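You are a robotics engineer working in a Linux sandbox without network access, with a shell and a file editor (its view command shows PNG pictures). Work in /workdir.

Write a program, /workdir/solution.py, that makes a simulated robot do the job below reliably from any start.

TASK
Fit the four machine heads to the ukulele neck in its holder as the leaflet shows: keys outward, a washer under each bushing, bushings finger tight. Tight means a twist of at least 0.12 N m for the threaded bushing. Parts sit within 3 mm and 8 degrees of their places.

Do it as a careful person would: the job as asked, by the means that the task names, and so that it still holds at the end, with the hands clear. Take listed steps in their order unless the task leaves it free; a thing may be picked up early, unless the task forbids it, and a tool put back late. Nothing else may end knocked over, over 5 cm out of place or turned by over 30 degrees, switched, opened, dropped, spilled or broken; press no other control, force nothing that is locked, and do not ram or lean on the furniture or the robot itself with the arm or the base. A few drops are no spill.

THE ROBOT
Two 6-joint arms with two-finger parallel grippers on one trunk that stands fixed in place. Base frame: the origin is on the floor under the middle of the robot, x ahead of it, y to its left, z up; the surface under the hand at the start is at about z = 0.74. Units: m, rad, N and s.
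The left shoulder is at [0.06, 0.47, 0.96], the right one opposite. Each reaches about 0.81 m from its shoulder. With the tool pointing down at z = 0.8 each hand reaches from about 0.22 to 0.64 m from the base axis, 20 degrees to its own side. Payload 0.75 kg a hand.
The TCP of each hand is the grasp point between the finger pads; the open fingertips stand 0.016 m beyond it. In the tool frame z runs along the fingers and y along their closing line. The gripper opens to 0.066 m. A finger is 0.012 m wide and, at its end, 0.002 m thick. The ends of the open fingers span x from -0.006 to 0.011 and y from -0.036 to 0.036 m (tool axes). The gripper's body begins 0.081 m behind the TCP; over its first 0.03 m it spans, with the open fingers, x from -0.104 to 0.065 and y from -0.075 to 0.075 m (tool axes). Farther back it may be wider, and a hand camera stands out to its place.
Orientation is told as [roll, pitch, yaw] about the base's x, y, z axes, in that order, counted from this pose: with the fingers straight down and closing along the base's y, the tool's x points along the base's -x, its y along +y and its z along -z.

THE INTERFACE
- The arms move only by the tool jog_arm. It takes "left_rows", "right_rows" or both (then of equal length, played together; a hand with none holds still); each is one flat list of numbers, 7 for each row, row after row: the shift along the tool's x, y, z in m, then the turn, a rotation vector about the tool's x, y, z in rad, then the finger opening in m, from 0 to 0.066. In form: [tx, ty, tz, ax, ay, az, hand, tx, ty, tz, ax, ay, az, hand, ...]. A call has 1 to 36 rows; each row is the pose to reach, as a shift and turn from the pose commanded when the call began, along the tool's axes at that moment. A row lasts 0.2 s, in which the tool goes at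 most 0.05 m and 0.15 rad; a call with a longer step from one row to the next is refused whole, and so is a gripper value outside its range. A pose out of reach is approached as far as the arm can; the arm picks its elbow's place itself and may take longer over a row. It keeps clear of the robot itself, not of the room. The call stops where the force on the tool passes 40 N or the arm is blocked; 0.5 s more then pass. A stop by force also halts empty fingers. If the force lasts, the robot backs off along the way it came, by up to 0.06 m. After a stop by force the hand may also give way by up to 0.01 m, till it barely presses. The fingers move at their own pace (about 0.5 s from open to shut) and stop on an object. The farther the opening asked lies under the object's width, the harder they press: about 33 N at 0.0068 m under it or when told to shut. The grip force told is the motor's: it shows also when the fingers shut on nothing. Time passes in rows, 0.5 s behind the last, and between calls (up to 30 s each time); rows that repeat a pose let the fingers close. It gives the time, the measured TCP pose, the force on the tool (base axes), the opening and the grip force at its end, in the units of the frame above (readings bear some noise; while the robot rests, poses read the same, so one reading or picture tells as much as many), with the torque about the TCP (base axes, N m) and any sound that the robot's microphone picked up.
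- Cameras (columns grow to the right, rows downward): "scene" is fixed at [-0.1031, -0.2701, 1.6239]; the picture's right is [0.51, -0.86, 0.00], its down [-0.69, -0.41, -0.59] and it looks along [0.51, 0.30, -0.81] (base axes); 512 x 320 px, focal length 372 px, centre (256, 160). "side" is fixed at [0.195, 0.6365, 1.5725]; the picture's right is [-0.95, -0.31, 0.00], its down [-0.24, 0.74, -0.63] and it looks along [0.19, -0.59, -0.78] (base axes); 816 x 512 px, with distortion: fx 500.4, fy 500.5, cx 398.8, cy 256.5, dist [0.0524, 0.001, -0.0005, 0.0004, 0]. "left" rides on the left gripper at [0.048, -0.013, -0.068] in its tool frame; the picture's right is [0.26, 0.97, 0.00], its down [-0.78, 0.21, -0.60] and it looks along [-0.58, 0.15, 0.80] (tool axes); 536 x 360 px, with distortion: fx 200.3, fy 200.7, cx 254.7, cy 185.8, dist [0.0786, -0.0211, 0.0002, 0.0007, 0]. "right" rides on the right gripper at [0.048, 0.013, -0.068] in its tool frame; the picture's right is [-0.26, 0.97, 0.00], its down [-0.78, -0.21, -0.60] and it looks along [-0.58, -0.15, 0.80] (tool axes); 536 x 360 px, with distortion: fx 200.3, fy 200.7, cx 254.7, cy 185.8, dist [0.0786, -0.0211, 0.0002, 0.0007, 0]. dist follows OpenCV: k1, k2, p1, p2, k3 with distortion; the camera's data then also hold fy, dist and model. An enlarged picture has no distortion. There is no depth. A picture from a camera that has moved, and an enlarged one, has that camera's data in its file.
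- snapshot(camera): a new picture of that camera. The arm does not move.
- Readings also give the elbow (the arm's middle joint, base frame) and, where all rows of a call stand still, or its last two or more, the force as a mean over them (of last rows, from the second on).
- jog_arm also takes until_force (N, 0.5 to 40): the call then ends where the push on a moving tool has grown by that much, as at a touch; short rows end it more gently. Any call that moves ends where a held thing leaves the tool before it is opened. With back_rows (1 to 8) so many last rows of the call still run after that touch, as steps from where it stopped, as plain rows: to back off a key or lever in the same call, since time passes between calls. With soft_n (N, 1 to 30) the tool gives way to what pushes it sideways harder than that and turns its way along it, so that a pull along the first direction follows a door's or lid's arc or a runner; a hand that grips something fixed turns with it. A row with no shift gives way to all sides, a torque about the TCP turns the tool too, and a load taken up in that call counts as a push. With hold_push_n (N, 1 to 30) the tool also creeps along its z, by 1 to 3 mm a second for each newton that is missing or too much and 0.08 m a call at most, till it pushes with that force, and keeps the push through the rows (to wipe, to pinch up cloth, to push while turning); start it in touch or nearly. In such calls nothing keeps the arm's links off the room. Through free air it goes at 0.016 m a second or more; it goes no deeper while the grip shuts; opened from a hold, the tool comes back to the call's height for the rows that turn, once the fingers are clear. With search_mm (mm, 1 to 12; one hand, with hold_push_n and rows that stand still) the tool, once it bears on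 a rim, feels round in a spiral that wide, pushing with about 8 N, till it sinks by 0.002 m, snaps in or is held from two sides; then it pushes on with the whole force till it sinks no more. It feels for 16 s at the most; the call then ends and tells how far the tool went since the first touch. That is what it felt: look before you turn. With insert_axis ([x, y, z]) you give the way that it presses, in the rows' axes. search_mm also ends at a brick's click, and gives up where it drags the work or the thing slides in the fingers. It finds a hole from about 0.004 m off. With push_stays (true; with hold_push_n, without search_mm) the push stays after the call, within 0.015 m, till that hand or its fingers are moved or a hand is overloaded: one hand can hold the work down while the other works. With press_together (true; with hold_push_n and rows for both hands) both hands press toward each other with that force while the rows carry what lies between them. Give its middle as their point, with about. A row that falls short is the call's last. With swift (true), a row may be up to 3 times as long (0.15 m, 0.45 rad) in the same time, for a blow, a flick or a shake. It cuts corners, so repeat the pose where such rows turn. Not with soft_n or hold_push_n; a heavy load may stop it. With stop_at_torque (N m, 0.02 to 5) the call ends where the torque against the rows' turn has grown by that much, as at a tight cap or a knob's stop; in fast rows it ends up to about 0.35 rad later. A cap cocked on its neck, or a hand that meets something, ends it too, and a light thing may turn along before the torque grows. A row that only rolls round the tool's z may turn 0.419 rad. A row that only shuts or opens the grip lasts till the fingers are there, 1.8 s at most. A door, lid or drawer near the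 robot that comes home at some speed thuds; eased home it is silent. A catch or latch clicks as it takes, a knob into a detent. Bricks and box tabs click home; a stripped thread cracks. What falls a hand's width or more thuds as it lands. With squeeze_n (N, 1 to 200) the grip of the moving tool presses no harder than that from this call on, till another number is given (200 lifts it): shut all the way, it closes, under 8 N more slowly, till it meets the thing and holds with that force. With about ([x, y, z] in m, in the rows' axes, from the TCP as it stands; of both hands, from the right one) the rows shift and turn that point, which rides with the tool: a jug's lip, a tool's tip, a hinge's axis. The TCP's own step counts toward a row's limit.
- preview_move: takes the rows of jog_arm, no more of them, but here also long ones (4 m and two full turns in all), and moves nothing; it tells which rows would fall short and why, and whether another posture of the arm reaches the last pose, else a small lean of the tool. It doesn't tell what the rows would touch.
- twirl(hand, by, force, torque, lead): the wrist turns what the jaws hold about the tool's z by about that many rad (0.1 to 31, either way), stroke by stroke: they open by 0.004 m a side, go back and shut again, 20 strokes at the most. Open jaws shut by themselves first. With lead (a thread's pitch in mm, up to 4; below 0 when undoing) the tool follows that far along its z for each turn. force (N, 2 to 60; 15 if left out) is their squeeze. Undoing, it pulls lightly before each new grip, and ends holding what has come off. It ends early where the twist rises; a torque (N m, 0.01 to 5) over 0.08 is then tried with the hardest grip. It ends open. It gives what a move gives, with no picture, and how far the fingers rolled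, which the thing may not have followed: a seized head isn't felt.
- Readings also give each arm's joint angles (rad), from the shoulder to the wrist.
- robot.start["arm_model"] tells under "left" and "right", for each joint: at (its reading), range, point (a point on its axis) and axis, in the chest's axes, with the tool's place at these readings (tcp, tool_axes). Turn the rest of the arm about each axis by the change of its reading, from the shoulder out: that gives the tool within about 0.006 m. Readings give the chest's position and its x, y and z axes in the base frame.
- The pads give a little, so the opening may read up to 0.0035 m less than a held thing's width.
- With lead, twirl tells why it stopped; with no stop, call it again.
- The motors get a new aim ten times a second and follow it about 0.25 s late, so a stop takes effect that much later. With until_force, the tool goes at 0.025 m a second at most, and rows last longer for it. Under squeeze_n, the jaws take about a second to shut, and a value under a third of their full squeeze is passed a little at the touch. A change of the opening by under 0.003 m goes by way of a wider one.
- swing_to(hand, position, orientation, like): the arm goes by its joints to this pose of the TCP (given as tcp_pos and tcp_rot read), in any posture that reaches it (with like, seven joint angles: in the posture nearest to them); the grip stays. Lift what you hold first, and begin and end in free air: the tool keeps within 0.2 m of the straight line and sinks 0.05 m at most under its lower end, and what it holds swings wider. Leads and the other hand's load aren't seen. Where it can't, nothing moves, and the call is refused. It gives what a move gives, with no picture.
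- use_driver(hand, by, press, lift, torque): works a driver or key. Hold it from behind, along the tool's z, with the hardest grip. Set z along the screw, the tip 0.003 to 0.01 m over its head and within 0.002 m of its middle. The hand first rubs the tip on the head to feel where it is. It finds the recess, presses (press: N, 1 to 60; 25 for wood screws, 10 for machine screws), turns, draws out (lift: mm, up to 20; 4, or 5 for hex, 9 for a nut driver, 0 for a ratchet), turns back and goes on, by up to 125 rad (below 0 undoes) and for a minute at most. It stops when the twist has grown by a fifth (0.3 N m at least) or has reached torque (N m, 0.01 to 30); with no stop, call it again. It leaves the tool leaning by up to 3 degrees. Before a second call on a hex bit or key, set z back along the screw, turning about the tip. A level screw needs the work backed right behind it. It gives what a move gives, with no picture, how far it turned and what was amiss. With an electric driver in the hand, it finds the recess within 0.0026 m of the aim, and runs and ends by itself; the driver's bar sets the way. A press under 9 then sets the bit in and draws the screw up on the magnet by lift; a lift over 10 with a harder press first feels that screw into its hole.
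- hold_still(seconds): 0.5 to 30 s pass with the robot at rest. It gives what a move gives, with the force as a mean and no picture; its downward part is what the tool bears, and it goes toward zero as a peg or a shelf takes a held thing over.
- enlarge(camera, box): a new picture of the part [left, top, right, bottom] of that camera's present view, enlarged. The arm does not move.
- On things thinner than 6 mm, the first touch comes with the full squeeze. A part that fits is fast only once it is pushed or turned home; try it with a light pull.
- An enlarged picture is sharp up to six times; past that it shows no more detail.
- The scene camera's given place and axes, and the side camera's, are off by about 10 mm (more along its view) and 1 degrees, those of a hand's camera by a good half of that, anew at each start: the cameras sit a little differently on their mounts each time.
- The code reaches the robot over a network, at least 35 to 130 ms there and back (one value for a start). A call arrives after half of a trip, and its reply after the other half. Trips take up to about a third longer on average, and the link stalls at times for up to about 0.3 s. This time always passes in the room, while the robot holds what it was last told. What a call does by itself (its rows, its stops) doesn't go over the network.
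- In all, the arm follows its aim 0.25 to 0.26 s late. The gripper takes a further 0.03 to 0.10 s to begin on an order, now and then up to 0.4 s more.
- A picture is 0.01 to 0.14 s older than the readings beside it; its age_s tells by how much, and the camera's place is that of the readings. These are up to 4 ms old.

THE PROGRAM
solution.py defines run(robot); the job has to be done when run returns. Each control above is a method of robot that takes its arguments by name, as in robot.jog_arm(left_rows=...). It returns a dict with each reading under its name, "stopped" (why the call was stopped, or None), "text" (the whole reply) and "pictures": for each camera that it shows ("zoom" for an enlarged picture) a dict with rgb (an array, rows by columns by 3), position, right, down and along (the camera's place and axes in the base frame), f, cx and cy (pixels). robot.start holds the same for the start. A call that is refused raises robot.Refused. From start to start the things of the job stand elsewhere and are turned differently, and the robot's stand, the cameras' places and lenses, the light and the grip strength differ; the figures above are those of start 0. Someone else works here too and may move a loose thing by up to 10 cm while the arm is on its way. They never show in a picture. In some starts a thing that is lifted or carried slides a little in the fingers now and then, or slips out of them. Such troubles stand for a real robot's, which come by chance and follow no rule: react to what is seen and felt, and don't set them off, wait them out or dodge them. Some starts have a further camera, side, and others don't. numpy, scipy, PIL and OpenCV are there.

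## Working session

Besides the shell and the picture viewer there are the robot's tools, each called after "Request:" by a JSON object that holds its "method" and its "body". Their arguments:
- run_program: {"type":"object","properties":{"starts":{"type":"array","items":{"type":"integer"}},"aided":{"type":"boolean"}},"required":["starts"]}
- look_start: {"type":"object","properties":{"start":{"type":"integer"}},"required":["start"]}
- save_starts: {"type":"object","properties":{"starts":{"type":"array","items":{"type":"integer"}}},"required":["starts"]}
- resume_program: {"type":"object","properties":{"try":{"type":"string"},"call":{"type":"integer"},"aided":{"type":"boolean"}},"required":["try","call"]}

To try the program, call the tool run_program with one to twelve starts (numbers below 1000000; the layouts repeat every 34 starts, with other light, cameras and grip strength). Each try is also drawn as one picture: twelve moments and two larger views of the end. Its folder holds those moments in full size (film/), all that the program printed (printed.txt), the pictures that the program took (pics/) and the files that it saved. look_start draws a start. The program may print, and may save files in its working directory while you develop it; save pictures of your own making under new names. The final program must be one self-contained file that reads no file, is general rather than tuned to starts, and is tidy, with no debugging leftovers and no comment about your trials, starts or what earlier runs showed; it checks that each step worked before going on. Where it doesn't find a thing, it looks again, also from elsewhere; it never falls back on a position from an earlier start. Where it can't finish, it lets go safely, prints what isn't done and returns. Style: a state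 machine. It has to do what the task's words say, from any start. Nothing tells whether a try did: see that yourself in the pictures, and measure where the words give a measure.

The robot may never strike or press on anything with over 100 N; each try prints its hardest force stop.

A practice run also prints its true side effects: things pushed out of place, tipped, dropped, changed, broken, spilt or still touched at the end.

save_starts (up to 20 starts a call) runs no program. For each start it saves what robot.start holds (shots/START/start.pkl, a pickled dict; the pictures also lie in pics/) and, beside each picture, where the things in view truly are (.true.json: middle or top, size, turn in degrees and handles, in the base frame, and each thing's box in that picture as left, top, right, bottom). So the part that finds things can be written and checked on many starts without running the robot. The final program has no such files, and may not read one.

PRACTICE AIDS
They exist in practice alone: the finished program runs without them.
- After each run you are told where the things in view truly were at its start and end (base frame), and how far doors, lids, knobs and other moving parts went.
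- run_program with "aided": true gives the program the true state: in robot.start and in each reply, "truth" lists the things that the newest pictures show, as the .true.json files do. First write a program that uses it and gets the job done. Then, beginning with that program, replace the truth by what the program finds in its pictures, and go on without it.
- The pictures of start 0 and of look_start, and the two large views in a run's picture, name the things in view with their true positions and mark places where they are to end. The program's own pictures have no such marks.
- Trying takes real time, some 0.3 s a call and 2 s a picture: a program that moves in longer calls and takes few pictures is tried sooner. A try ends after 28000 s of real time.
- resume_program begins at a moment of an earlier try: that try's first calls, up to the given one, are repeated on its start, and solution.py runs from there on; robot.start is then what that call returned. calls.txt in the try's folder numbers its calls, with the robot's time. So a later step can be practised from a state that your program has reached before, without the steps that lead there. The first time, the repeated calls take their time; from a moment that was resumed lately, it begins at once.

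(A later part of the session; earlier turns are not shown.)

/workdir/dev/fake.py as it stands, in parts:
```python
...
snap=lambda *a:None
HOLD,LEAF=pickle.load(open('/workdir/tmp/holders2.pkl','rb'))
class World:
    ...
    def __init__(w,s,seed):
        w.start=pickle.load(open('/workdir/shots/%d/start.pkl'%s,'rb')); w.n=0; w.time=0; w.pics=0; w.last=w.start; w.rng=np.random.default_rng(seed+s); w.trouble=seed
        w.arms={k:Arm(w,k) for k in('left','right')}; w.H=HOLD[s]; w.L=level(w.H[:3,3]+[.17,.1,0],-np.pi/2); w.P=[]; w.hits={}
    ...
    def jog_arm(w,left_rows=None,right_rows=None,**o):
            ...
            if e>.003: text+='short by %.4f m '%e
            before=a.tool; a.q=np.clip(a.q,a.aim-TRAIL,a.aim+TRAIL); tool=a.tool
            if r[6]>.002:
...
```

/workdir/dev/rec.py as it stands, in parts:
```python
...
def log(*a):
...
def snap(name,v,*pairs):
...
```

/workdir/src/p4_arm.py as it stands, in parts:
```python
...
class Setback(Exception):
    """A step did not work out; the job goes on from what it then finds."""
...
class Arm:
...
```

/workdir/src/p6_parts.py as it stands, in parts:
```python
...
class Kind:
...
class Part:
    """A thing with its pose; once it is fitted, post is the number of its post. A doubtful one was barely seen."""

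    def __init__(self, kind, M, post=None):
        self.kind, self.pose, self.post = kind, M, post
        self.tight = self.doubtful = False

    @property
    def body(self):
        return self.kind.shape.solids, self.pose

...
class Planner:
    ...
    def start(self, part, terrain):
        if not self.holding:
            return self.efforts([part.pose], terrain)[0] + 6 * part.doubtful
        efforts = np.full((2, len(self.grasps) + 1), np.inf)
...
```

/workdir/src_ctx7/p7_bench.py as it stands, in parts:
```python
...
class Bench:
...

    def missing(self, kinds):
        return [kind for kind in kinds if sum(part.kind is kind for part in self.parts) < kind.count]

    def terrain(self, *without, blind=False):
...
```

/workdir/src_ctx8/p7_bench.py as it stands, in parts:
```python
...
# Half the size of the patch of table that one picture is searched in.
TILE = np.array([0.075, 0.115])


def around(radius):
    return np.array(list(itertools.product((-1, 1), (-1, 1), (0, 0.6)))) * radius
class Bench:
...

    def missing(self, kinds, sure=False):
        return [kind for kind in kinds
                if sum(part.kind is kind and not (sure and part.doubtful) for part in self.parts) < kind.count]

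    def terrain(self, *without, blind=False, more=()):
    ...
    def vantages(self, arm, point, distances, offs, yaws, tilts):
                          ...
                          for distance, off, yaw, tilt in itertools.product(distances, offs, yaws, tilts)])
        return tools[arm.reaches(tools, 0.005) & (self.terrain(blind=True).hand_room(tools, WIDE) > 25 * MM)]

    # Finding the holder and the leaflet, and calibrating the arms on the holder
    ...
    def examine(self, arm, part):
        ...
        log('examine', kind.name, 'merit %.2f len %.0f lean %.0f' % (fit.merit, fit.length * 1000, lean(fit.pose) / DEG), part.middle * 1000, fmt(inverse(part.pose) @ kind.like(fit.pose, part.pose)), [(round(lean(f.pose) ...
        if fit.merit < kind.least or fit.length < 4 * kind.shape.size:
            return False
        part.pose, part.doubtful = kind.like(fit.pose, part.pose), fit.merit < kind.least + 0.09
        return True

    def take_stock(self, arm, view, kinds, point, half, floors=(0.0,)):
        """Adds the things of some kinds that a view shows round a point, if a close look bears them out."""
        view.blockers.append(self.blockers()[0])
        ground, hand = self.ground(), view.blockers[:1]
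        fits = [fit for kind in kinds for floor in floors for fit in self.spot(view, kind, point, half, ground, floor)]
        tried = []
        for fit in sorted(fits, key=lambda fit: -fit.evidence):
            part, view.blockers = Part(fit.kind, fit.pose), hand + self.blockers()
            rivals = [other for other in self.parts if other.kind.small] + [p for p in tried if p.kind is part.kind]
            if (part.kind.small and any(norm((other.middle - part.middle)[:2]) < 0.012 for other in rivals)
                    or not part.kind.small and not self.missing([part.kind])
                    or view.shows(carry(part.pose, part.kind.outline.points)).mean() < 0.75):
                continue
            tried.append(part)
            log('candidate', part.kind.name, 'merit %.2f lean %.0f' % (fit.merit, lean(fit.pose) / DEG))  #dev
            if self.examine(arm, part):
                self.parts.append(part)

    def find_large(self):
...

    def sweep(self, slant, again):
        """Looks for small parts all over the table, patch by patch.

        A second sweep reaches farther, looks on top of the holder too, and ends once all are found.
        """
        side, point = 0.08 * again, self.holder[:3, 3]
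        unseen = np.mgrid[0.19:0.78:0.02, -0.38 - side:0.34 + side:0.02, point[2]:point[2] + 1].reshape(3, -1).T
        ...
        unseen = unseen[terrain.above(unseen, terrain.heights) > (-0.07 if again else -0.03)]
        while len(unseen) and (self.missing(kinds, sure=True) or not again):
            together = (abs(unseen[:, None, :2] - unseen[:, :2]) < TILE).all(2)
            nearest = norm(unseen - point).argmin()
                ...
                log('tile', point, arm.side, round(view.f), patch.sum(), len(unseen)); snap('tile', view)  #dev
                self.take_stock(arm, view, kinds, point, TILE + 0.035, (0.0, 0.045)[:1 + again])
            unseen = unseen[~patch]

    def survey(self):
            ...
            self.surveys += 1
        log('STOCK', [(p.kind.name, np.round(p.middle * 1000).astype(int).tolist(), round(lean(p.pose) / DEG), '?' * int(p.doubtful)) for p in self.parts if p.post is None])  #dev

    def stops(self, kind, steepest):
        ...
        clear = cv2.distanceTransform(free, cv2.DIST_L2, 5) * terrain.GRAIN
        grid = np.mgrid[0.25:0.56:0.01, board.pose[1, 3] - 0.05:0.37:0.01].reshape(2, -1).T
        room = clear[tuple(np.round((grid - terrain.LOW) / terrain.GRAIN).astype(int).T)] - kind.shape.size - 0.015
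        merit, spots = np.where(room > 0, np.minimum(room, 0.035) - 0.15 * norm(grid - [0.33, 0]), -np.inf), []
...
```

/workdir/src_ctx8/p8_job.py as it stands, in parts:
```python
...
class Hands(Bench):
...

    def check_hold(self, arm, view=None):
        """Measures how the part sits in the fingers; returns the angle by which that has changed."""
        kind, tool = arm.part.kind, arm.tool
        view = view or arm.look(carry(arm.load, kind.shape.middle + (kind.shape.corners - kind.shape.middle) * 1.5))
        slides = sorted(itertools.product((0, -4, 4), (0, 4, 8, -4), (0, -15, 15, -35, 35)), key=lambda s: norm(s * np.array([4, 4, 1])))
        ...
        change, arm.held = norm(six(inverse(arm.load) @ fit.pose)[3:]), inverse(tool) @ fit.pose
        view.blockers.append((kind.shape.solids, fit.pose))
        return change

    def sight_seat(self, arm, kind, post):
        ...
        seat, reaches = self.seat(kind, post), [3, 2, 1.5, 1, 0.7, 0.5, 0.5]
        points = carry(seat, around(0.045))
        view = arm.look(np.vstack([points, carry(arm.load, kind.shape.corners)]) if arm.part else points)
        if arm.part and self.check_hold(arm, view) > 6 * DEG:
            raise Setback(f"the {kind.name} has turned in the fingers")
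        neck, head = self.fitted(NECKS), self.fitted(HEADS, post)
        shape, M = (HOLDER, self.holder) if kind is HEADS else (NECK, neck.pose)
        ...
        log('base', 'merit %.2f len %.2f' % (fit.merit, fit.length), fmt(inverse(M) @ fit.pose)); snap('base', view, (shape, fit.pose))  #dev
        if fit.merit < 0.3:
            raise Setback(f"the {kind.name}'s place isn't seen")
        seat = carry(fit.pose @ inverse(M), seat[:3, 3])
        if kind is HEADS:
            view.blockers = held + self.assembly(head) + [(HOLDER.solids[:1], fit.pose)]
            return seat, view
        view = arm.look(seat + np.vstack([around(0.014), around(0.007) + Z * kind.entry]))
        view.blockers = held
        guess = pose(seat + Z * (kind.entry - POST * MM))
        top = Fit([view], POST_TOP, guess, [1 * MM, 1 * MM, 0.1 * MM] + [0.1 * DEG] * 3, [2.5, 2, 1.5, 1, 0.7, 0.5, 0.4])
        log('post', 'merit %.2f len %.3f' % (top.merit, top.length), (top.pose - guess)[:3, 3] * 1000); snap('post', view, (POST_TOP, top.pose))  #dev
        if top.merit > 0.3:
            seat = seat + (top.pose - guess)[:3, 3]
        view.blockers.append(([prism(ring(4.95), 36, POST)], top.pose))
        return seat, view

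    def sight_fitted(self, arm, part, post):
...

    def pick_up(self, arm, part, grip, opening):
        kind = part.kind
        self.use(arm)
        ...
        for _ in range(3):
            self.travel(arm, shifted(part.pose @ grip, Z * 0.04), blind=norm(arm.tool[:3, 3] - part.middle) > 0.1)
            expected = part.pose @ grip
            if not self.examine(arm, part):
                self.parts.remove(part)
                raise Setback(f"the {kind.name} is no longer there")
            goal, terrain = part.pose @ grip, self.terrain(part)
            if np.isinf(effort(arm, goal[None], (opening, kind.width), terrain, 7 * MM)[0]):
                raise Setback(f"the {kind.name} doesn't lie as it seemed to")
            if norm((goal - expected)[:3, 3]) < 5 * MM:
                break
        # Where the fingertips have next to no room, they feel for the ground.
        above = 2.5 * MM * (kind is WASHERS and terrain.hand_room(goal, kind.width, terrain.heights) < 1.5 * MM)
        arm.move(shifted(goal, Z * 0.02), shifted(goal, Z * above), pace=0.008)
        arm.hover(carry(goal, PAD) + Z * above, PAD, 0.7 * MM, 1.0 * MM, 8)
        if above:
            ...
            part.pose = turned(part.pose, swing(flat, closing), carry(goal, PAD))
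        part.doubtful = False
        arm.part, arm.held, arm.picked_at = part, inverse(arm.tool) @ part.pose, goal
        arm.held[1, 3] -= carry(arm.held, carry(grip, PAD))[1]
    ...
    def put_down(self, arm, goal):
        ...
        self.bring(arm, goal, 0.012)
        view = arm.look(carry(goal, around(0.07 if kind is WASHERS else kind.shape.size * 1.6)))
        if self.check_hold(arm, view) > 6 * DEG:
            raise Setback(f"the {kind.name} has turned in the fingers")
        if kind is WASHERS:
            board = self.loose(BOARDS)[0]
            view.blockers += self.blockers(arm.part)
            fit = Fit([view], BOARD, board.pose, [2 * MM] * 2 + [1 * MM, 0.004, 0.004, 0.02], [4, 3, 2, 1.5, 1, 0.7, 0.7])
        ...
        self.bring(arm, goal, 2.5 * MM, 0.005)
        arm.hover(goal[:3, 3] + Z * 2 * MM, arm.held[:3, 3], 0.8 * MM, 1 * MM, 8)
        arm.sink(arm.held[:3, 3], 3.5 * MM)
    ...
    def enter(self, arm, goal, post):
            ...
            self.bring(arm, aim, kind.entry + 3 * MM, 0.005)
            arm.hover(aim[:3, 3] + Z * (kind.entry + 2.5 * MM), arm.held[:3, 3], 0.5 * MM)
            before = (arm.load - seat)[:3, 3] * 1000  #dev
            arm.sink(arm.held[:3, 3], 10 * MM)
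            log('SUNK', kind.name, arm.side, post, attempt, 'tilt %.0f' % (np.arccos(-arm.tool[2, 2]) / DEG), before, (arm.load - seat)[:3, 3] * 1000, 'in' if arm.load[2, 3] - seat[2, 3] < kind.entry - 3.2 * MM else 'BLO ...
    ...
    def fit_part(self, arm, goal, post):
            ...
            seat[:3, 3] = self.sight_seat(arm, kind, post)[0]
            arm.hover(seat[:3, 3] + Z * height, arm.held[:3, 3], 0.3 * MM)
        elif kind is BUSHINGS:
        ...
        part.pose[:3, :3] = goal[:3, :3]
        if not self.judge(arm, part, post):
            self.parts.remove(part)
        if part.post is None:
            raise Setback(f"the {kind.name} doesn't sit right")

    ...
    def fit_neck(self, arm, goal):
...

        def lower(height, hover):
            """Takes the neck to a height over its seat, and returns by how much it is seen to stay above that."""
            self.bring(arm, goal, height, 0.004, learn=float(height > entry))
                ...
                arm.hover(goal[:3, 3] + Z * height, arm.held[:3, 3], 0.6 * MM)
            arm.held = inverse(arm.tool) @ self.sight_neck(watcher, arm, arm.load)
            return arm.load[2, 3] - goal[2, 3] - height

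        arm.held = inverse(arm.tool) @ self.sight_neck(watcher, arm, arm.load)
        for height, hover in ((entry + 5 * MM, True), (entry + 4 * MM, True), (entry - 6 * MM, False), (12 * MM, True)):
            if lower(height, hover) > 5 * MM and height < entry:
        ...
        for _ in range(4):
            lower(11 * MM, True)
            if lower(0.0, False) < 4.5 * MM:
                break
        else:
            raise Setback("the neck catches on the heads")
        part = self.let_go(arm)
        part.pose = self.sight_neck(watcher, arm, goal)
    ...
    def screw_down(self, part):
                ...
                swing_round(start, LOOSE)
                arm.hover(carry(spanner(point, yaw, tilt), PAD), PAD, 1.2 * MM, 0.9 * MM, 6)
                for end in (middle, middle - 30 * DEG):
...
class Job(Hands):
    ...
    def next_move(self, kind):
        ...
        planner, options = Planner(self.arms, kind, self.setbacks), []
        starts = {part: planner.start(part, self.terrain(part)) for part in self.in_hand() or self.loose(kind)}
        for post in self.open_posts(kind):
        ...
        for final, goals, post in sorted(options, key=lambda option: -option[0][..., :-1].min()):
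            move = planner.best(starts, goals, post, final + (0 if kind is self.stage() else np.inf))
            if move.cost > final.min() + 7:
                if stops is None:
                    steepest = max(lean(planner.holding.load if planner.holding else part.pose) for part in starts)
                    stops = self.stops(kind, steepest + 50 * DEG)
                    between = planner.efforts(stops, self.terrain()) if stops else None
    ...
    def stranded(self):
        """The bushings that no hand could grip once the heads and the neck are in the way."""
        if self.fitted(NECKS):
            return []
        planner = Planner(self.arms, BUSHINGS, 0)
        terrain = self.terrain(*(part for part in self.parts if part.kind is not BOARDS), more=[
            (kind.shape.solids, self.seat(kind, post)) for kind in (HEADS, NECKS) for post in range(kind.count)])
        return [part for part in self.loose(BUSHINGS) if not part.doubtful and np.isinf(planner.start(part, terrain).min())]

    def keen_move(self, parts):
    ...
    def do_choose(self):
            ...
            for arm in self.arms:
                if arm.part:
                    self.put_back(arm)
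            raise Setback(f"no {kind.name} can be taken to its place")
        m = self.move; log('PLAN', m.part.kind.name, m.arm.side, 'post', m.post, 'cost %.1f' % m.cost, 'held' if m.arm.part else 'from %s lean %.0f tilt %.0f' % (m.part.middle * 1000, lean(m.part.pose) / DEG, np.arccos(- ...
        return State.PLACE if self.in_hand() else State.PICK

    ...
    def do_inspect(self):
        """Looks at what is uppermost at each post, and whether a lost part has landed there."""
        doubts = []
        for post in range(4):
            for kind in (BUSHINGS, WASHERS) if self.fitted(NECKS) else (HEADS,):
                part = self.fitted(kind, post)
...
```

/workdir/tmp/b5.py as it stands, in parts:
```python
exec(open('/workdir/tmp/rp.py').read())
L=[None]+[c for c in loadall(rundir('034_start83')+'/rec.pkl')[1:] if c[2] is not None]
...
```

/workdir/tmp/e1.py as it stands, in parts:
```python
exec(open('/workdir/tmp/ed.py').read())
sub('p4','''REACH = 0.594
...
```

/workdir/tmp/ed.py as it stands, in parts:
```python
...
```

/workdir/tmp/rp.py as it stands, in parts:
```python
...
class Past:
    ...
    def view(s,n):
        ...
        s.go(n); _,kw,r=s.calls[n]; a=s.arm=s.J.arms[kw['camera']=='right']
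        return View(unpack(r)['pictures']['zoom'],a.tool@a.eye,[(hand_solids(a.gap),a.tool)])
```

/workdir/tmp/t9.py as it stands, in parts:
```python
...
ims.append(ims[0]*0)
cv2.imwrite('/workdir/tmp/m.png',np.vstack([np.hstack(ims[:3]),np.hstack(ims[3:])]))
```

```bash
cd /workdir; cat > tmp/e2.py <<'E'
exec(open('/workdir/tmp/ed.py').read())
# hover users
sub('p8',"arm.hover(carry(goal, PAD) + Z * above, PAD, 0.7 * MM, 1.0 * MM, 8)","arm.hover(carry(goal, PAD), PAD, 0.7 * MM, above, 1.0 * MM, 8)")
sub('p8',"arm.hover(goal[:3, 3] + Z * 2 * MM, arm.held[:3, 3], 0.8 * MM, 1 * MM, 8)","arm.hover(goal[:3, 3], arm.held[:3, 3], 0.8 * MM, 2 * MM, 1 * MM, 8)")
sub('p8',"arm.hover(aim[:3, 3] + Z * (kind.entry + 2.5 * MM), arm.held[:3, 3], 0.5 * MM)","arm.hover(aim[:3, 3] + Z * kind.entry, arm.held[:3, 3], 0.35 * MM, 2.5 * MM)")
sub('p8',"arm.hover(seat[:3, 3] + Z * height, arm.held[:3, 3], 0.3 * MM)","arm.hover(seat[:3, 3] + Z * height, arm.held[:3, 3], 0.3 * MM, height=1.2 * MM)")
sub('p8',"PAD, 1.2 * MM, 0.9 * MM, 6)","PAD, 1.2 * MM, height=0.9 * MM, tries=6)")
sub('p8',"""            before = (arm.load - seat)[:3, 3] * 1000  #dev
""","""            before = (arm.load - seat)[:3, 3] * 1000; J = arm.levers(arm.held[:3, 3]); before[:2] -= J[:2, 1] / J[2, 1] * (before[2] - kind.entry * 1000)  #dev
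""")
sub('p8',"""            lower(11 * MM, True)
            if lower(0.0, False) < 4.5 * MM:
                break
""","""            lower(11 * MM, True)
            arm.hover(goal[:3, 3] + Z * 7.5 * MM, arm.held[:3, 3], 0.5 * MM, 3 * MM)
            arm.sink(arm.held[:3, 3], 12 * MM)
            if height_seen() < 4.5 * MM:
                break
""")
sub('p8','''        def lower(height, hover):
''','''        def height_seen():
            arm.held = inverse(arm.tool) @ self.sight_neck(watcher, arm, arm.load)
            return arm.load[2, 3] - goal[2, 3]

        def lower(height, hover):
''')
sub('p8','''            arm.held = inverse(arm.tool) @ self.sight_neck(watcher, arm, arm.load)
            return arm.load[2, 3] - goal[2, 3] - height

        arm.held = inverse(arm.tool) @ self.sight_neck(watcher, arm, arm.load)
''','''            return height_seen() - height

        height_seen()
''')
# in-hand check always by its own picture
sub('p8','''    def check_hold(self, arm, view=None):
        """Measures how the part sits in the fingers; returns the angle by which that has changed."""
        kind, tool = arm.part.kind, arm.tool
        view = view or arm.look(''','''    def check_hold(self, arm, steady=False):
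        """Measures how the part sits in the fingers. If it has to be steady, it must not have turned."""
        kind, tool = arm.part.kind, arm.tool
        view = arm.look(''')
sub('p8','''        view.blockers.append((kind.shape.solids, fit.pose))
        return change
''','''        if steady and change > 6 * DEG:
            raise Setback(f"the {kind.name} has turned in the fingers")

    def look_past(self, arm, points):
        """A view of some points, in which the part in the hand counts as standing in the way."""
        view = arm.look(points)
        view.blockers += [(arm.part.kind.shape.solids, arm.load)] if arm.part else []
        return view
''')
sub('p8','''        points = carry(seat, around(0.045))
        view = arm.look(np.vstack([points, carry(arm.load, kind.shape.corners)]) if arm.part else points)
        if arm.part and self.check_hold(arm, view) > 6 * DEG:
            raise Setback(f"the {kind.name} has turned in the fingers")
''','''        if arm.part:
            self.check_hold(arm, steady=True)
        view = self.look_past(arm, carry(seat, around(0.045)))
''')
sub('p8','''        if fit.merit < 0.3:
            raise Setback(f"the {kind.name}'s place isn't seen")
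        seat = carry(fit.pose @ inverse(M), seat[:3, 3])
        if kind is HEADS:
            view.blockers = held + self.assembly(head) + [(HOLDER.solids[:1], fit.pose)]
            return seat, view
        view = arm.look(seat + np.vstack([around(0.014), around(0.007) + Z * kind.entry]))
        view.blockers = held
        guess = pose(seat + Z * (kind.entry - POST * MM))
        top = Fit([view], POST_TOP, guess, [1 * MM, 1 * MM, 0.1 * MM] + [0.1 * DEG] * 3, [2.5, 2, 1.5, 1, 0.7, 0.5, 0.4])
        log('post', 'merit %.2f len %.3f' % (top.merit, top.length), (top.pose - guess)[:3, 3] * 1000); snap('post', view, (POST_TOP, top.pose))  #dev
        if top.merit > 0.3:
            seat = seat + (top.pose - guess)[:3, 3]
        view.blockers.append(([prism(ring(4.95), 36, POST)], top.pose))
        return seat, view
''','''        seat, seen = (carry(fit.pose @ inverse(M), seat[:3, 3]), True) if fit.merit > 0.3 else (seat[:3, 3], False)
        if kind is HEADS:
            view.blockers = held + self.assembly(head) + [(HOLDER.solids[:1], fit.pose)]
        else:
            view = self.look_past(arm, seat + np.vstack([around(0.014), around(0.007) + Z * kind.entry]))
            guess = pose(seat + Z * (kind.entry - POST * MM))
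            top = Fit([view], POST_TOP, guess, [1 * MM, 1 * MM, 0.1 * MM] + [0.1 * DEG] * 3, [3, 2.5, 2, 1.5, 1, 0.7, 0.5, 0.4])
            log('post', 'merit %.2f len %.3f' % (top.merit, top.length), (top.pose - guess)[:3, 3] * 1000); snap('post', view, (POST_TOP, top.pose))  #dev
            if top.merit > (0.3 if seen else 0.55):
                seat, seen = seat + (top.pose - guess)[:3, 3], True
            view.blockers.append(([prism(ring(4.95), 36, POST)], top.pose))
        if not seen:
            raise Setback(f"the {kind.name}'s place isn't seen")
        return seat, view
''')
sub('p8','''        view = arm.look(carry(goal, around(0.07 if kind is WASHERS else kind.shape.size * 1.6)))
        if self.check_hold(arm, view) > 6 * DEG:
            raise Setback(f"the {kind.name} has turned in the fingers")
        if kind is WASHERS:
            board = self.loose(BOARDS)[0]
''','''        self.check_hold(arm, steady=True)
        if kind is WASHERS:
            board, view = self.loose(BOARDS)[0], self.look_past(arm, carry(goal, around(0.07)))
''')
sub('p8','''        if not self.judge(arm, part, post):
            self.parts.remove(part)
        if part.post is None:
''','''        self.parts.remove(part)
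        if self.judge(arm, part, post):
            self.parts.append(part)
        if part.post is None:
''')
# steep grasps: look first with the hand less tilted
sub('p8','''    def pick_up(self, arm, part, grip, opening):
''','''    def lookout(self, arm, part, goal):
        """The tool pose, a little short of a grasp and not much tilted, from which the camera sees the whole part."""
        steep = max(0.0, np.arcsin(-goal[2, 0]) - 32 * DEG)
        tool = goal @ turned(np.eye(4), turn(Y * steep), -Z * arm.chain.hand)
        tool[2, 3] = goal[2, 3] + 0.04
        room = self.terrain().hand_room(tool, arm.opening) if steep else np.inf
        return arm.within_reach(shifted(tool, Z * max(0.0, 0.015 - room)))

    def pick_up(self, arm, part, grip, opening):
''')
sub('p8','''            self.travel(arm, shifted(part.pose @ grip, Z * 0.04), blind=norm(arm.tool[:3, 3] - part.middle) > 0.1)
            expected = part.pose @ grip
            if not self.examine(arm, part):
''','''            expected = part.pose @ grip
            self.travel(arm, self.lookout(arm, part, expected), blind=norm(arm.tool[:3, 3] - part.middle) > 0.12)
            if not (self.examine(arm, part) or self.second_look(part, [arm])):
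''')
sub('p8','''        # Where the fingertips have next to no room, they feel for the ground.
''','''        if norm((arm.tool - goal)[:2, 3]) > 0.012:
            self.travel(arm, shifted(goal, Z * 0.04))
        # Where the fingertips have next to no room, they feel for the ground.
''')
sub('p8','''        part.doubtful = False
''','')
sub('p8',"if not part.doubtful and np.isinf(","if np.isinf(")
sub('p6',"[0] + 6 * part.doubtful","[0]")
sub('p6','''    """A thing with its pose; once it is fitted, post is the number of its post. A doubtful one was barely seen."""

    def __init__(self, kind, M, post=None):
        self.kind, self.pose, self.post = kind, M, post
        self.tight = self.doubtful = False
''','''    """A thing with its pose; once it is fitted, post is the number of its post.

    merit tells how well it was seen at the last close look, and sight from which direction.
    """

    def __init__(self, kind, M):
        self.kind, self.pose, self.post, self.tight = kind, M, None, False
        self.merit, self.sight = 0.0, Z
''')
# survey
sub('p7','''    def missing(self, kinds, sure=False):
        return [kind for kind in kinds
                if sum(part.kind is kind and not (sure and part.doubtful) for part in self.parts) < kind.count]
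''','''    def missing(self, kinds):
        return [kind for kind in kinds if sum(part.kind is kind for part in self.parts) < kind.count]
''')
sub('p7','''        if fit.merit < kind.least or fit.length < 4 * kind.shape.size:
            return False
        part.pose, part.doubtful = kind.like(fit.pose, part.pose), fit.merit < kind.least + 0.09
        return True
''','''        part.merit, part.sight = fit.merit, unit(view.camera[:3, 3] - part.middle)
        if fit.merit < kind.least or fit.length < 4 * kind.shape.size:
            return False
        part.pose = kind.like(fit.pose, part.pose)
        return True

    def second_look(self, part, arms):
        """Examines a thing from another side, where a chance likeness is gone; tells if it's there."""
        choices = []
        for arm in arms:
            tools = self.vantages(arm, part.middle, (0.2 if part.kind.small else 0.3,), (16,), range(-120, 121, 15), range(-25, 41, 5))
            sights = unit((tools @ arm.eye)[:, :3, 3] - part.middle)
            costs = abs(norm(sights - part.sight) - 0.5) + 0.5 * norm(sights - Z) + 0.2 * (arm not in self.out)
            choices += [(cost, arm, tool) for cost, tool in zip(costs, tools)]
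        if not choices:
            return False
        _, arm, tool = min(choices, key=lambda choice: choice[0])
        self.use(arm)
        self.travel(arm, tool, blind=True)
        log('SECOND LOOK', part.kind.name, 'merit %.2f' % part.merit)  #dev
        return self.examine(arm, part)

    def has_rival(self, part, others=()):
        """Whether a thing is known already, or is one too many."""
        return not self.missing([part.kind]) or part.kind.small and any(
            other.kind.small and norm((other.middle - part.middle)[:2]) < 0.012 for other in (*self.parts, *others))
''')
sub('p7','''        """Adds the things of some kinds that a view shows round a point, if a close look bears them out."""
''','''        """Adds the things that a view shows round a point and a close look bears out; returns those left in doubt."""
''')
sub('p7','''        tried = []
        for fit in sorted(fits, key=lambda fit: -fit.evidence):
            part, view.blockers = Part(fit.kind, fit.pose), hand + self.blockers()
            rivals = [other for other in self.parts if other.kind.small] + [p for p in tried if p.kind is part.kind]
            if (part.kind.small and any(norm((other.middle - part.middle)[:2]) < 0.012 for other in rivals)
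                    or not part.kind.small and not self.missing([part.kind])
                    or view.shows(carry(part.pose, part.kind.outline.points)).mean() < 0.75):
                continue
            tried.append(part)
            log('candidate', part.kind.name, 'merit %.2f lean %.0f' % (fit.merit, lean(fit.pose) / DEG))  #dev
            if self.examine(arm, part):
                self.parts.append(part)
''','''        tried, doubts = [], []
        for fit in sorted(fits, key=lambda fit: -fit.evidence):
            part, view.blockers = Part(fit.kind, fit.pose), hand + self.blockers()
            if (self.has_rival(part, [other for other in tried if other.kind is part.kind])
                    or view.shows(carry(part.pose, part.kind.outline.points)).mean() < 0.75):
                continue
            tried.append(part)
            log('candidate', part.kind.name, 'merit %.2f lean %.0f' % (fit.merit, lean(fit.pose) / DEG))  #dev
            if self.examine(arm, part) and not self.has_rival(part):
                sure = not part.kind.small or part.merit > part.kind.least + (0.1 if lean(part.pose) < 5 * DEG else 0.22)
                (self.parts if sure else doubts).append(part)
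        return doubts
''')
sub('p7','''    def sweep(self, slant, again):
        """Looks for small parts all over the table, patch by patch.

        A second sweep reaches farther, looks on top of the holder too, and ends once all are found.
        """
''','''    def sweep(self, slant, again):
        """Looks for small parts all over the table, patch by patch, until all are found.

        A second sweep reaches farther and looks on top of the holder too.
        """
''')
sub('p7','''        while len(unseen) and (self.missing(kinds, sure=True) or not again):
''','''        doubts = []
        while len(unseen) and self.missing(kinds):
''')
sub('p7','''                self.take_stock(arm, view, kinds, point, TILE + 0.035, (0.0, 0.045)[:1 + again])
            unseen = unseen[~patch]
''','''                doubts += self.take_stock(arm, view, self.missing(kinds), point, TILE + 0.035, (0.0, 0.045)[:1 + again])
            unseen = unseen[~patch]
        for part in sorted(doubts, key=lambda part: -part.merit):
            if not self.has_rival(part) and self.second_look(part, self.arms) and not self.has_rival(part):
                self.parts.append(part)
''')
sub('p7',", '?' * int(p.doubtful))",", round(float(p.merit), 2))")
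sub('p7','''        return tools[arm.reaches(tools, 0.005) & (self.terrain(blind=True).hand_room(tools, WIDE) > 25 * MM)]
''','''        room = self.terrain(blind=True).hand_room(tools, WIDE)
        return tools[arm.reaches(tools, 0.005) & (room > 25 * MM) & (tools[:, 0, 3] > 0.17)]
''')
E
python3 tmp/e2.py; python3 tmp/lay.py; python3 - <<'E'
import json
d=json.load(open('/workdir/shots/5/pics/000_scene.true.json'))
for t in (d if isinstance(d,list) else d['things']): print(t['name'],t['centre'],t['size'],t['yaw'])
E
```

```text
machine head [0.535, -0.098, 0.765] [0.03, 0.058, 0.05] 104.0
machine head [0.615, -0.158, 0.765] [0.03, 0.058, 0.05] 104.0
machine head [0.57, -0.268, 0.765] [0.03, 0.058, 0.05] 161.0
machine head [0.692, -0.273, 0.765] [0.03, 0.058, 0.05] -133.0
bass ukulele neck [0.393, 0.143, 0.754] [0.446, 0.082, 0.028] -92.0
washer [0.365, -0.133, 0.759] [0.021, 0.021, 0.002] -90.0
washer [0.365, -0.178, 0.759] [0.021, 0.021, 0.002] -90.0
washer [0.365, -0.223, 0.759] [0.021, 0.021, 0.002] -90.0
washer [0.365, -0.268, 0.759] [0.021, 0.021, 0.002] -90.0
threaded bushing [0.512, -0.16, 0.747] [0.017, 0.02, 0.014] -171.0
threaded bushing [0.625, -0.217, 0.747] [0.017, 0.02, 0.014] -72.0
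threaded bushing [0.678, -0.144, 0.747] [0.017, 0.02, 0.014] -168.0
threaded bushing [0.298, -0.22, 0.747] [0.017, 0.02, 0.014] -52.0
washer board [0.39, -0.2, 0.749] [0.18, 0.11, 0.018] -90.0
```

View /workdir/tmp/lay.png

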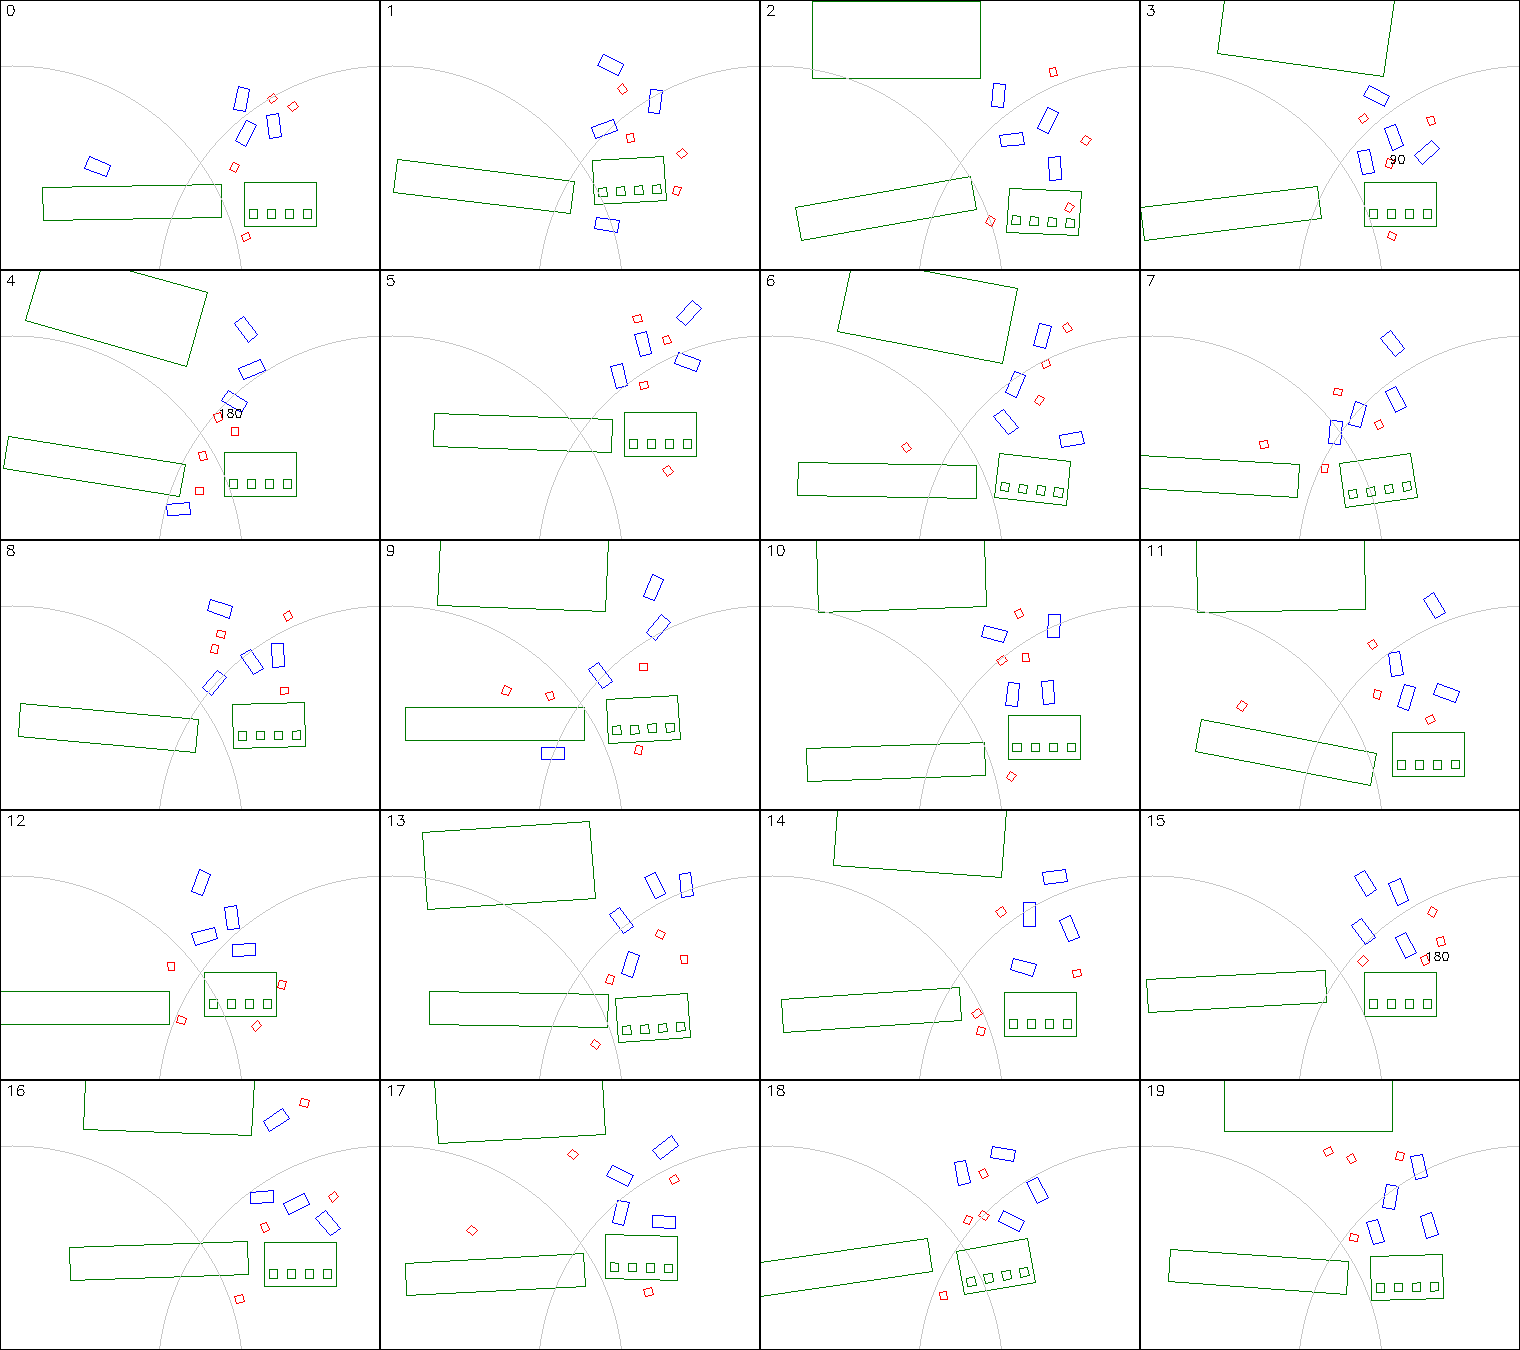

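```bash
cd /workdir; cat > tmp/edge.py <<'E'
exec(open('/workdir/tmp/rp.py').read())
HOLD,LEAF=pickle.load(open('/workdir/tmp/holders2.pkl','rb'))
ims=[]
for s in range(20):
    st=pickle.load(open('/workdir/shots/%d/start.pkl'%s,'rb')); p=st['pictures']['scene']
    v=View(p,camera_pose(p)); g=np.mgrid[0.85:0.1:-0.003,0.6:-0.55:-0.003]; P=np.dstack([g[0],g[1],0*g[0]+.74])
    im=sample(p['rgb'],v.pixels(P))[...,::-1].copy()
    for x in (0.2,0.3): cv2.line(im,(0,int((.85-x)/.003)),(400,int((.85-x)/.003)),(0,255,0),1)
    cv2.putText(im,'%d h%.3f'%(s,HOLD[s][0,3]),(5,15),0,.5,(0,0,255)); ims.append(im)
cv2.imwrite('/workdir/tmp/m.png',np.vstack([np.hstack(ims[i:i+4]) for i in range(0,20,4)]))
E
python3 tmp/edge.py
```

```text
(no output)
```

View /workdir/tmp/m.png

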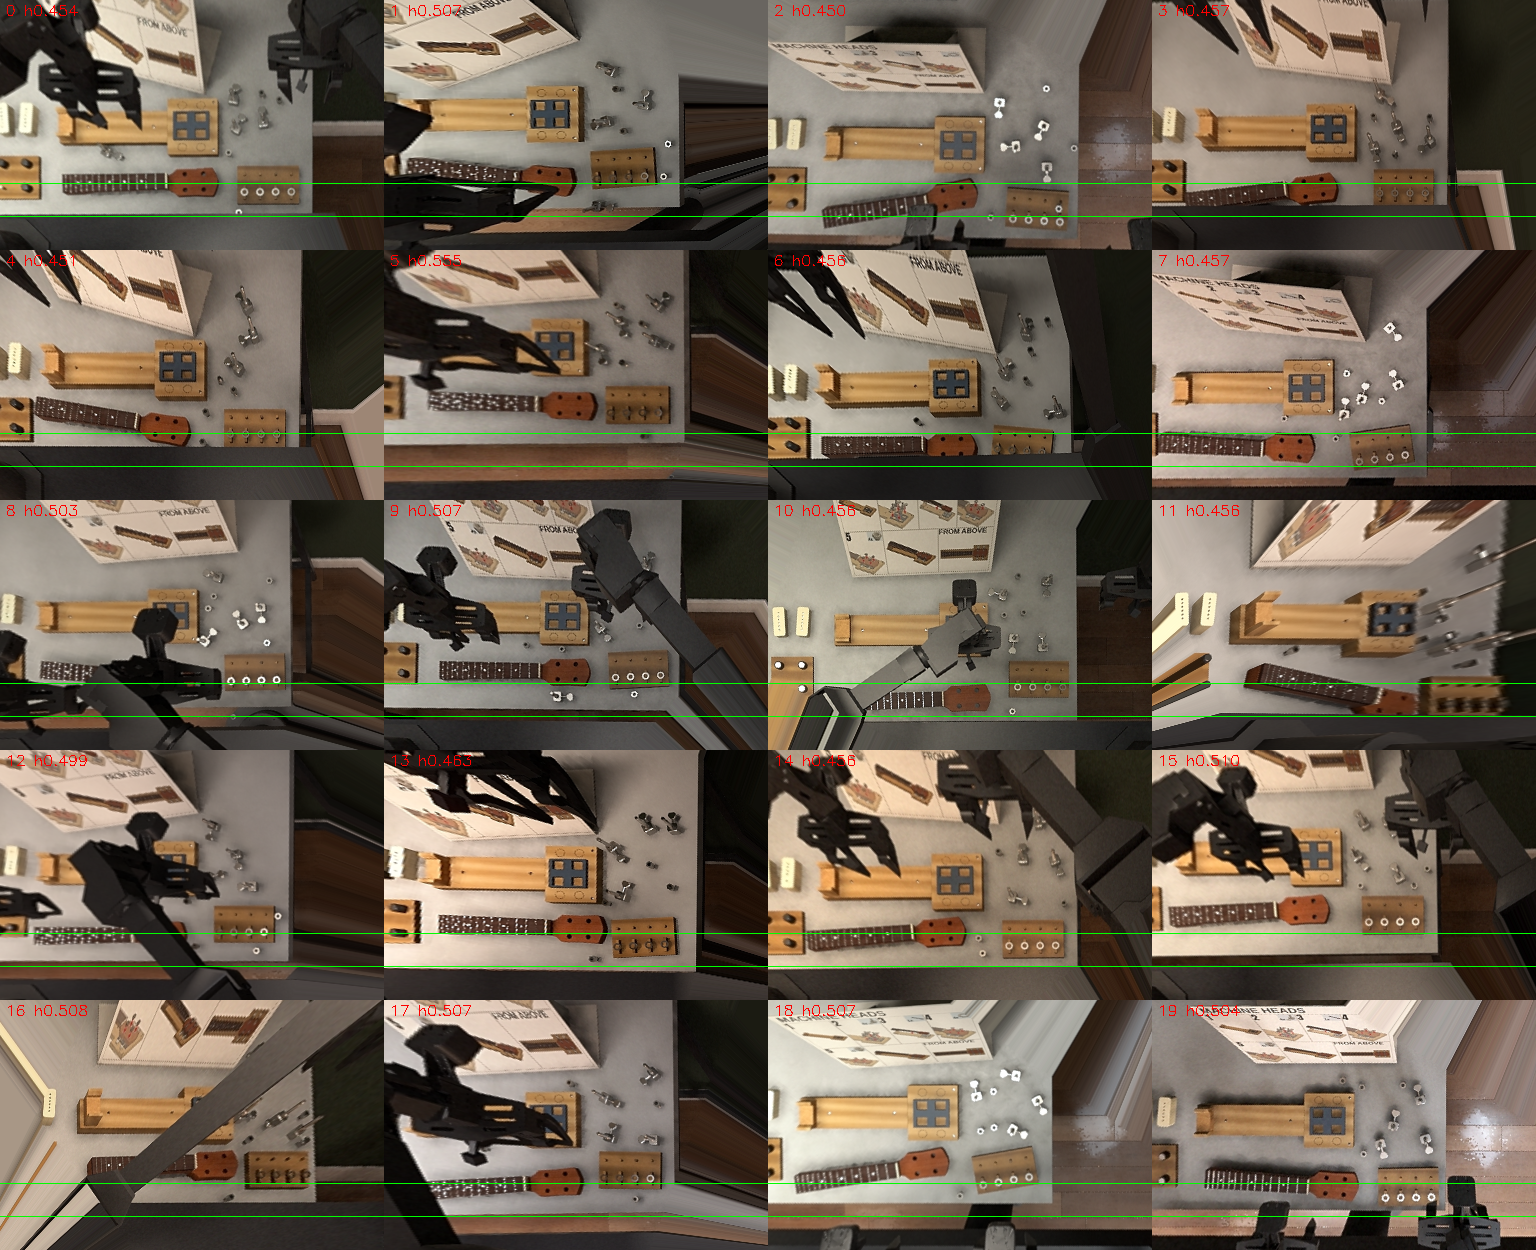

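```bash
cd /workdir; cat > tmp/e3.py <<'E'
exec(open('/workdir/tmp/ed.py').read())
sub('p7',"""        grid = np.mgrid[0.25:0.56:0.01, board.pose[1, 3] - 0.05:0.37:0.01].reshape(2, -1).T
""","""        low, high = self.holder[:2, 3] + FREE_TABLE
        grid = np.mgrid[max(low[0], 0.25):high[0]:0.01, low[1]:high[1]:0.01].reshape(2, -1).T
""")
sub('p7',"""TILE = np.array([0.075, 0.115])
""","""TILE = np.array([0.075, 0.115])
# The corners of the part of the table that things may be put down on, from the holder that is screwed to it.
FREE_TABLE = np.array([(-0.24, -0.28), (0.08, 0.3)])
""")
sub('p8','''        """The bushings that no hand could grip once the heads and the neck are in the way."""
        if self.fitted(NECKS):
            return []
        planner = Planner(self.arms, BUSHINGS, 0)
        terrain = self.terrain(*(part for part in self.parts if part.kind is not BOARDS), more=[
            (kind.shape.solids, self.seat(kind, post)) for kind in (HEADS, NECKS) for post in range(kind.count)])
        return [part for part in self.loose(BUSHINGS) if np.isinf(planner.start(part, terrain).min())]
''','''        """The loose parts that no hand could grip once the heads and the neck are in the way."""
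        if self.fitted(NECKS):
            return []
        parts, fitted = [], []
        for loose, fixed in ((HEADS, HEADS), (BUSHINGS, NECKS)):
            fitted += [(fixed.shape.solids, self.seat(fixed, post)) for post in range(fixed.count)]
            terrain = self.terrain(*(part for part in self.parts if part.kind is not BOARDS), more=fitted)
            planner = Planner(self.arms, loose, 0)
            parts += [part for part in self.loose(loose) if np.isinf(planner.start(part, terrain).min())]
        return parts
''')
sub('p8','''            move = planner.best(starts, goals, post, final + (0 if kind is self.stage() else np.inf))
            if move.cost > final.min() + 7:
                if stops is None:
                    steepest = max(lean(planner.holding.load if planner.holding else part.pose) for part in starts)
''','''            # A part that lies askew at a post has to be taken off before any other goes there.
            askew = [part for part in self.loose(kind) if kind.small and part not in self.in_hand()
                     and norm((part.pose - goals[0])[:2, 3]) < 0.015]
            starts = {part: start for part, start in every.items() if not askew or part in askew}
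            if not starts:
                continue
            move = planner.best(starts, goals, post, final + (0 if kind is self.stage() else np.inf))
            if move.cost > final.min() + 7:
                if stops is None:
                    steepest = max(lean(planner.holding.load if planner.holding else part.pose) for part in every)
''')
sub('p8',"        starts = {part: planner.start(part, self.terrain(part)) for part in self.in_hand() or self.loose(kind)}",
"        every = {part: planner.start(part, self.terrain(part)) for part in self.in_hand() or self.loose(kind)}")
sub('p8','''                    self.put_back(arm)
            raise Setback(f"no {kind.name} can be taken to its place")
''','''                    self.put_back(arm)
            self.parts = [part for part in self.parts if part not in self.loose(kind)]
            raise Setback(f"no {kind.name} can be taken to its place")
''')
E
python3 tmp/e3.py; sed -i 's/a.q=np.clip(a.q,a.aim-TRAIL,a.aim+TRAIL); tool=a.tool/a.q=np.clip(a.q,a.aim-TRAIL,a.aim+TRAIL); tool=a.tool; w.sh=max(getattr(w,"sh",0),a.q[1]); w.wp=min(getattr(w,"wp",9),a.q[4])/; s/print(.   calls.,W.n,/print("   sh %.3f wp %.2f"%(W.sh,W.wp),"calls",W.n,/' dev/fake.py; python3 build.py; (python3 dev/fake.py 0 1 2 3 4 5 6 7 8 9 > tmp/fa.txt 2>&1 &  python3 dev/fake.py 10 11 12 13 14 15 16 17 18 19 > tmp/fb.txt 2>&1; wait); cat tmp/fa.txt tmp/fb.txt | cut -c1-260
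```

```text
== 0
Done: all parts are fitted and the bushings are tight.
   sh 1.060 wp 0.34 calls 922 pics 201 sim 1560 cpu 26 fitted 13 tight 4 relays 0 maxcost 4.2 spanner [('r', '20'), ('l', '14'), ('r', '14'), ('l', '5')] hits {}
== 1
Done: all parts are fitted and the bushings are tight.
   sh 1.109 wp 0.34 calls 1020 pics 223 sim 1692 cpu 30 fitted 13 tight 4 relays 5 maxcost 13.3 spanner [('l', '25'), ('l', '14'), ('l', '14'), ('l', '5')] hits {268: np.float64(-4.4), 306: np.float64(-2.6)}
== 2
Done: all parts are fitted and the bushings are tight.
   sh 1.051 wp 0.50 calls 903 pics 198 sim 1533 cpu 25 fitted 13 tight 4 relays 0 maxcost 4.1 spanner [('r', '20'), ('l', '14'), ('r', '10'), ('l', '5')] hits {}
== 3
Done: all parts are fitted and the bushings are tight.
   sh 1.092 wp 0.32 calls 968 pics 210 sim 1666 cpu 33 fitted 13 tight 4 relays 2 maxcost 15.9 spanner [('l', '14'), ('l', '10'), ('l', '5'), ('l', '0')] hits {}
== 4
Done: all parts are fitted and the bushings are tight.
   sh 1.093 wp 0.44 calls 968 pics 206 sim 1645 cpu 37 fitted 13 tight 4 relays 3 maxcost 34.4 spanner [('l', '14'), ('l', '5'), ('l', '5'), ('l', '0')] hits {}
== 5
Done: all parts are fitted and the bushings are tight.
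   sh 1.111 wp 0.34 calls 992 pics 218 sim 2108 cpu 33 fitted 13 tight 4 relays 3 maxcost 12.2 spanner [('r', '45'), ('r', '35'), ('l', '35'), ('l', '25')] hits {}
== 6
Done: all parts are fitted and the bushings are tight.
   sh 1.018 wp 0.41 calls 914 pics 200 sim 1536 cpu 26 fitted 13 tight 4 relays 0 maxcost 3.6 spanner [('r', '20'), ('l', '14'), ('r', '14'), ('l', '5')] hits {}
== 7
Done: all parts are fitted and the bushings are tight.
   sh 1.106 wp 0.23 calls 1005 pics 220 sim 1648 cpu 32 fitted 13 tight 4 relays 4 maxcost 6.9 spanner [('l', '5'), ('l', '0'), ('l', '0'), ('l', '0')] hits {281: np.float64(-2.7), 328: np.float64(-2.4)}
== 8
Done: all parts are fitted and the bushings are tight.
   sh 1.101 wp 0.38 calls 1003 pics 216 sim 1688 cpu 29 fitted 13 tight 4 relays 4 maxcost 11.4 spanner [('l', '25'), ('l', '14'), ('l', '14'), ('l', '5')] hits {}
== 9
Done: all parts are fitted and the bushings are tight.
   sh 1.101 wp 0.36 calls 1045 pics 228 sim 1715 cpu 33 fitted 13 tight 4 relays 6 maxcost 11.3 spanner [('l', '25'), ('l', '14'), ('l', '14'), ('l', '5')] hits {}
== 10
Done: all parts are fitted and the bushings are tight.
   sh 1.065 wp 0.34 calls 911 pics 197 sim 1518 cpu 25 fitted 13 tight 4 relays 0 maxcost 5.3 spanner [('r', '20'), ('l', '14'), ('r', '14'), ('l', '5')] hits {}
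== 11
Done: all parts are fitted and the bushings are tight.
   sh 1.076 wp 0.38 calls 909 pics 201 sim 1530 cpu 24 fitted 13 tight 4 relays 0 maxcost 3.7 spanner [('r', '20'), ('l', '14'), ('r', '14'), ('l', '5')] hits {}
== 12
Choose: no machine head can be taken to its place.
Choose: no machine head can be taken to its place.
Choose: no machine head can be taken to its place.
Choose: no machine head can be taken to its place.
Choose: no machine head can be taken to its place.
Choose: no machine head can be taken to its place.
Choose: no machine head can be taken to its place.
Choose: no machine head can be taken to its place.
Not done - machine head: 1 not fitted; neck: 1 not fitted; washer: 4 not fitted; bushing: 4 not fitted.
   sh 1.084 wp 0.51 calls 475 pics 242 sim 624 cpu 29 fitted 3 tight 0 relays 1 maxcost 6.9 spanner [] hits {}
== 13
Done: all parts are fitted and the bushings are tight.
   sh 1.000 wp 0.44 calls 923 pics 201 sim 1554 cpu 26 fitted 13 tight 4 relays 1 maxcost 7.3 spanner [('r', '20'), ('l', '14'), ('r', '14'), ('l', '5')] hits {}
== 14
Done: all parts are fitted and the bushings are tight.
   sh 0.987 wp 0.34 calls 912 pics 198 sim 1526 cpu 26 fitted 13 tight 4 relays 0 maxcost 3.7 spanner [('r', '20'), ('l', '14'), ('r', '14'), ('l', '5')] hits {}
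== 15
Done: all parts are fitted and the bushings are tight.
   sh 1.083 wp 0.49 calls 1000 pics 214 sim 1671 cpu 38 fitted 13 tight 4 relays 5 maxcost 34.3 spanner [('l', '25'), ('l', '14'), ('l', '14'), ('l', '5')] hits {239: np.float64(-2.8)}
== 16
Done: all parts are fitted and the bushings are tight.
   sh 1.130 wp 0.27 calls 933 pics 207 sim 1725 cpu 29 fitted 13 tight 4 relays 1 maxcost 9.9 spanner [('l', '35'), ('r', '25'), ('l', '25'), ('r', '14')] hits {}
== 17
Choose: no bushing can be taken to its place.
Choose: no bushing can be taken to its place.
Choose: no bushing can be taken to its place.
Choose: no bushing can be taken to its place.
Choose: no bushing can be taken to its place.
Choose: no bushing can be taken to its place.
Choose: no bushing can be taken to its place.
Choose: no bushing can be taken to its place.
Not done - bushing: 1 not fitted.
   sh 1.081 wp 0.45 calls 983 pics 287 sim 1512 cpu 33 fitted 12 tight 3 relays 4 maxcost 11.4 spanner [('l', '25'), ('l', '14'), ('l', '14')] hits {}
== 18
Done: all parts are fitted and the bushings are tight.
   sh 1.111 wp 0.38 calls 972 pics 212 sim 1598 cpu 25 fitted 13 tight 4 relays 3 maxcost 9.9 spanner [('l', '14'), ('l', '5'), ('l', '5'), ('l', '0')] hits {}
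== 19
Choose: no bushing can be taken to its place.
Choose: no bushing can be taken to its place.
Choose: no bushing can be taken to its place.
Choose: no bushing can be taken to its place.
Choose: no bushing can be taken to its place.
Choose: no bushing can be taken to its place.
Choose: no bushing can be taken to its place.
Choose: no bushing can be taken to its place.
Not done - bushing: 1 not fitted.
   sh 1.109 wp 0.43 calls 967 pics 283 sim 1471 cpu 33 fitted 12 tight 3 relays 4 maxcost 10.8 spanner [('l', '25'), ('l', '14'), ('l', '14')] hits {262: np.float64(-2.6)}
```

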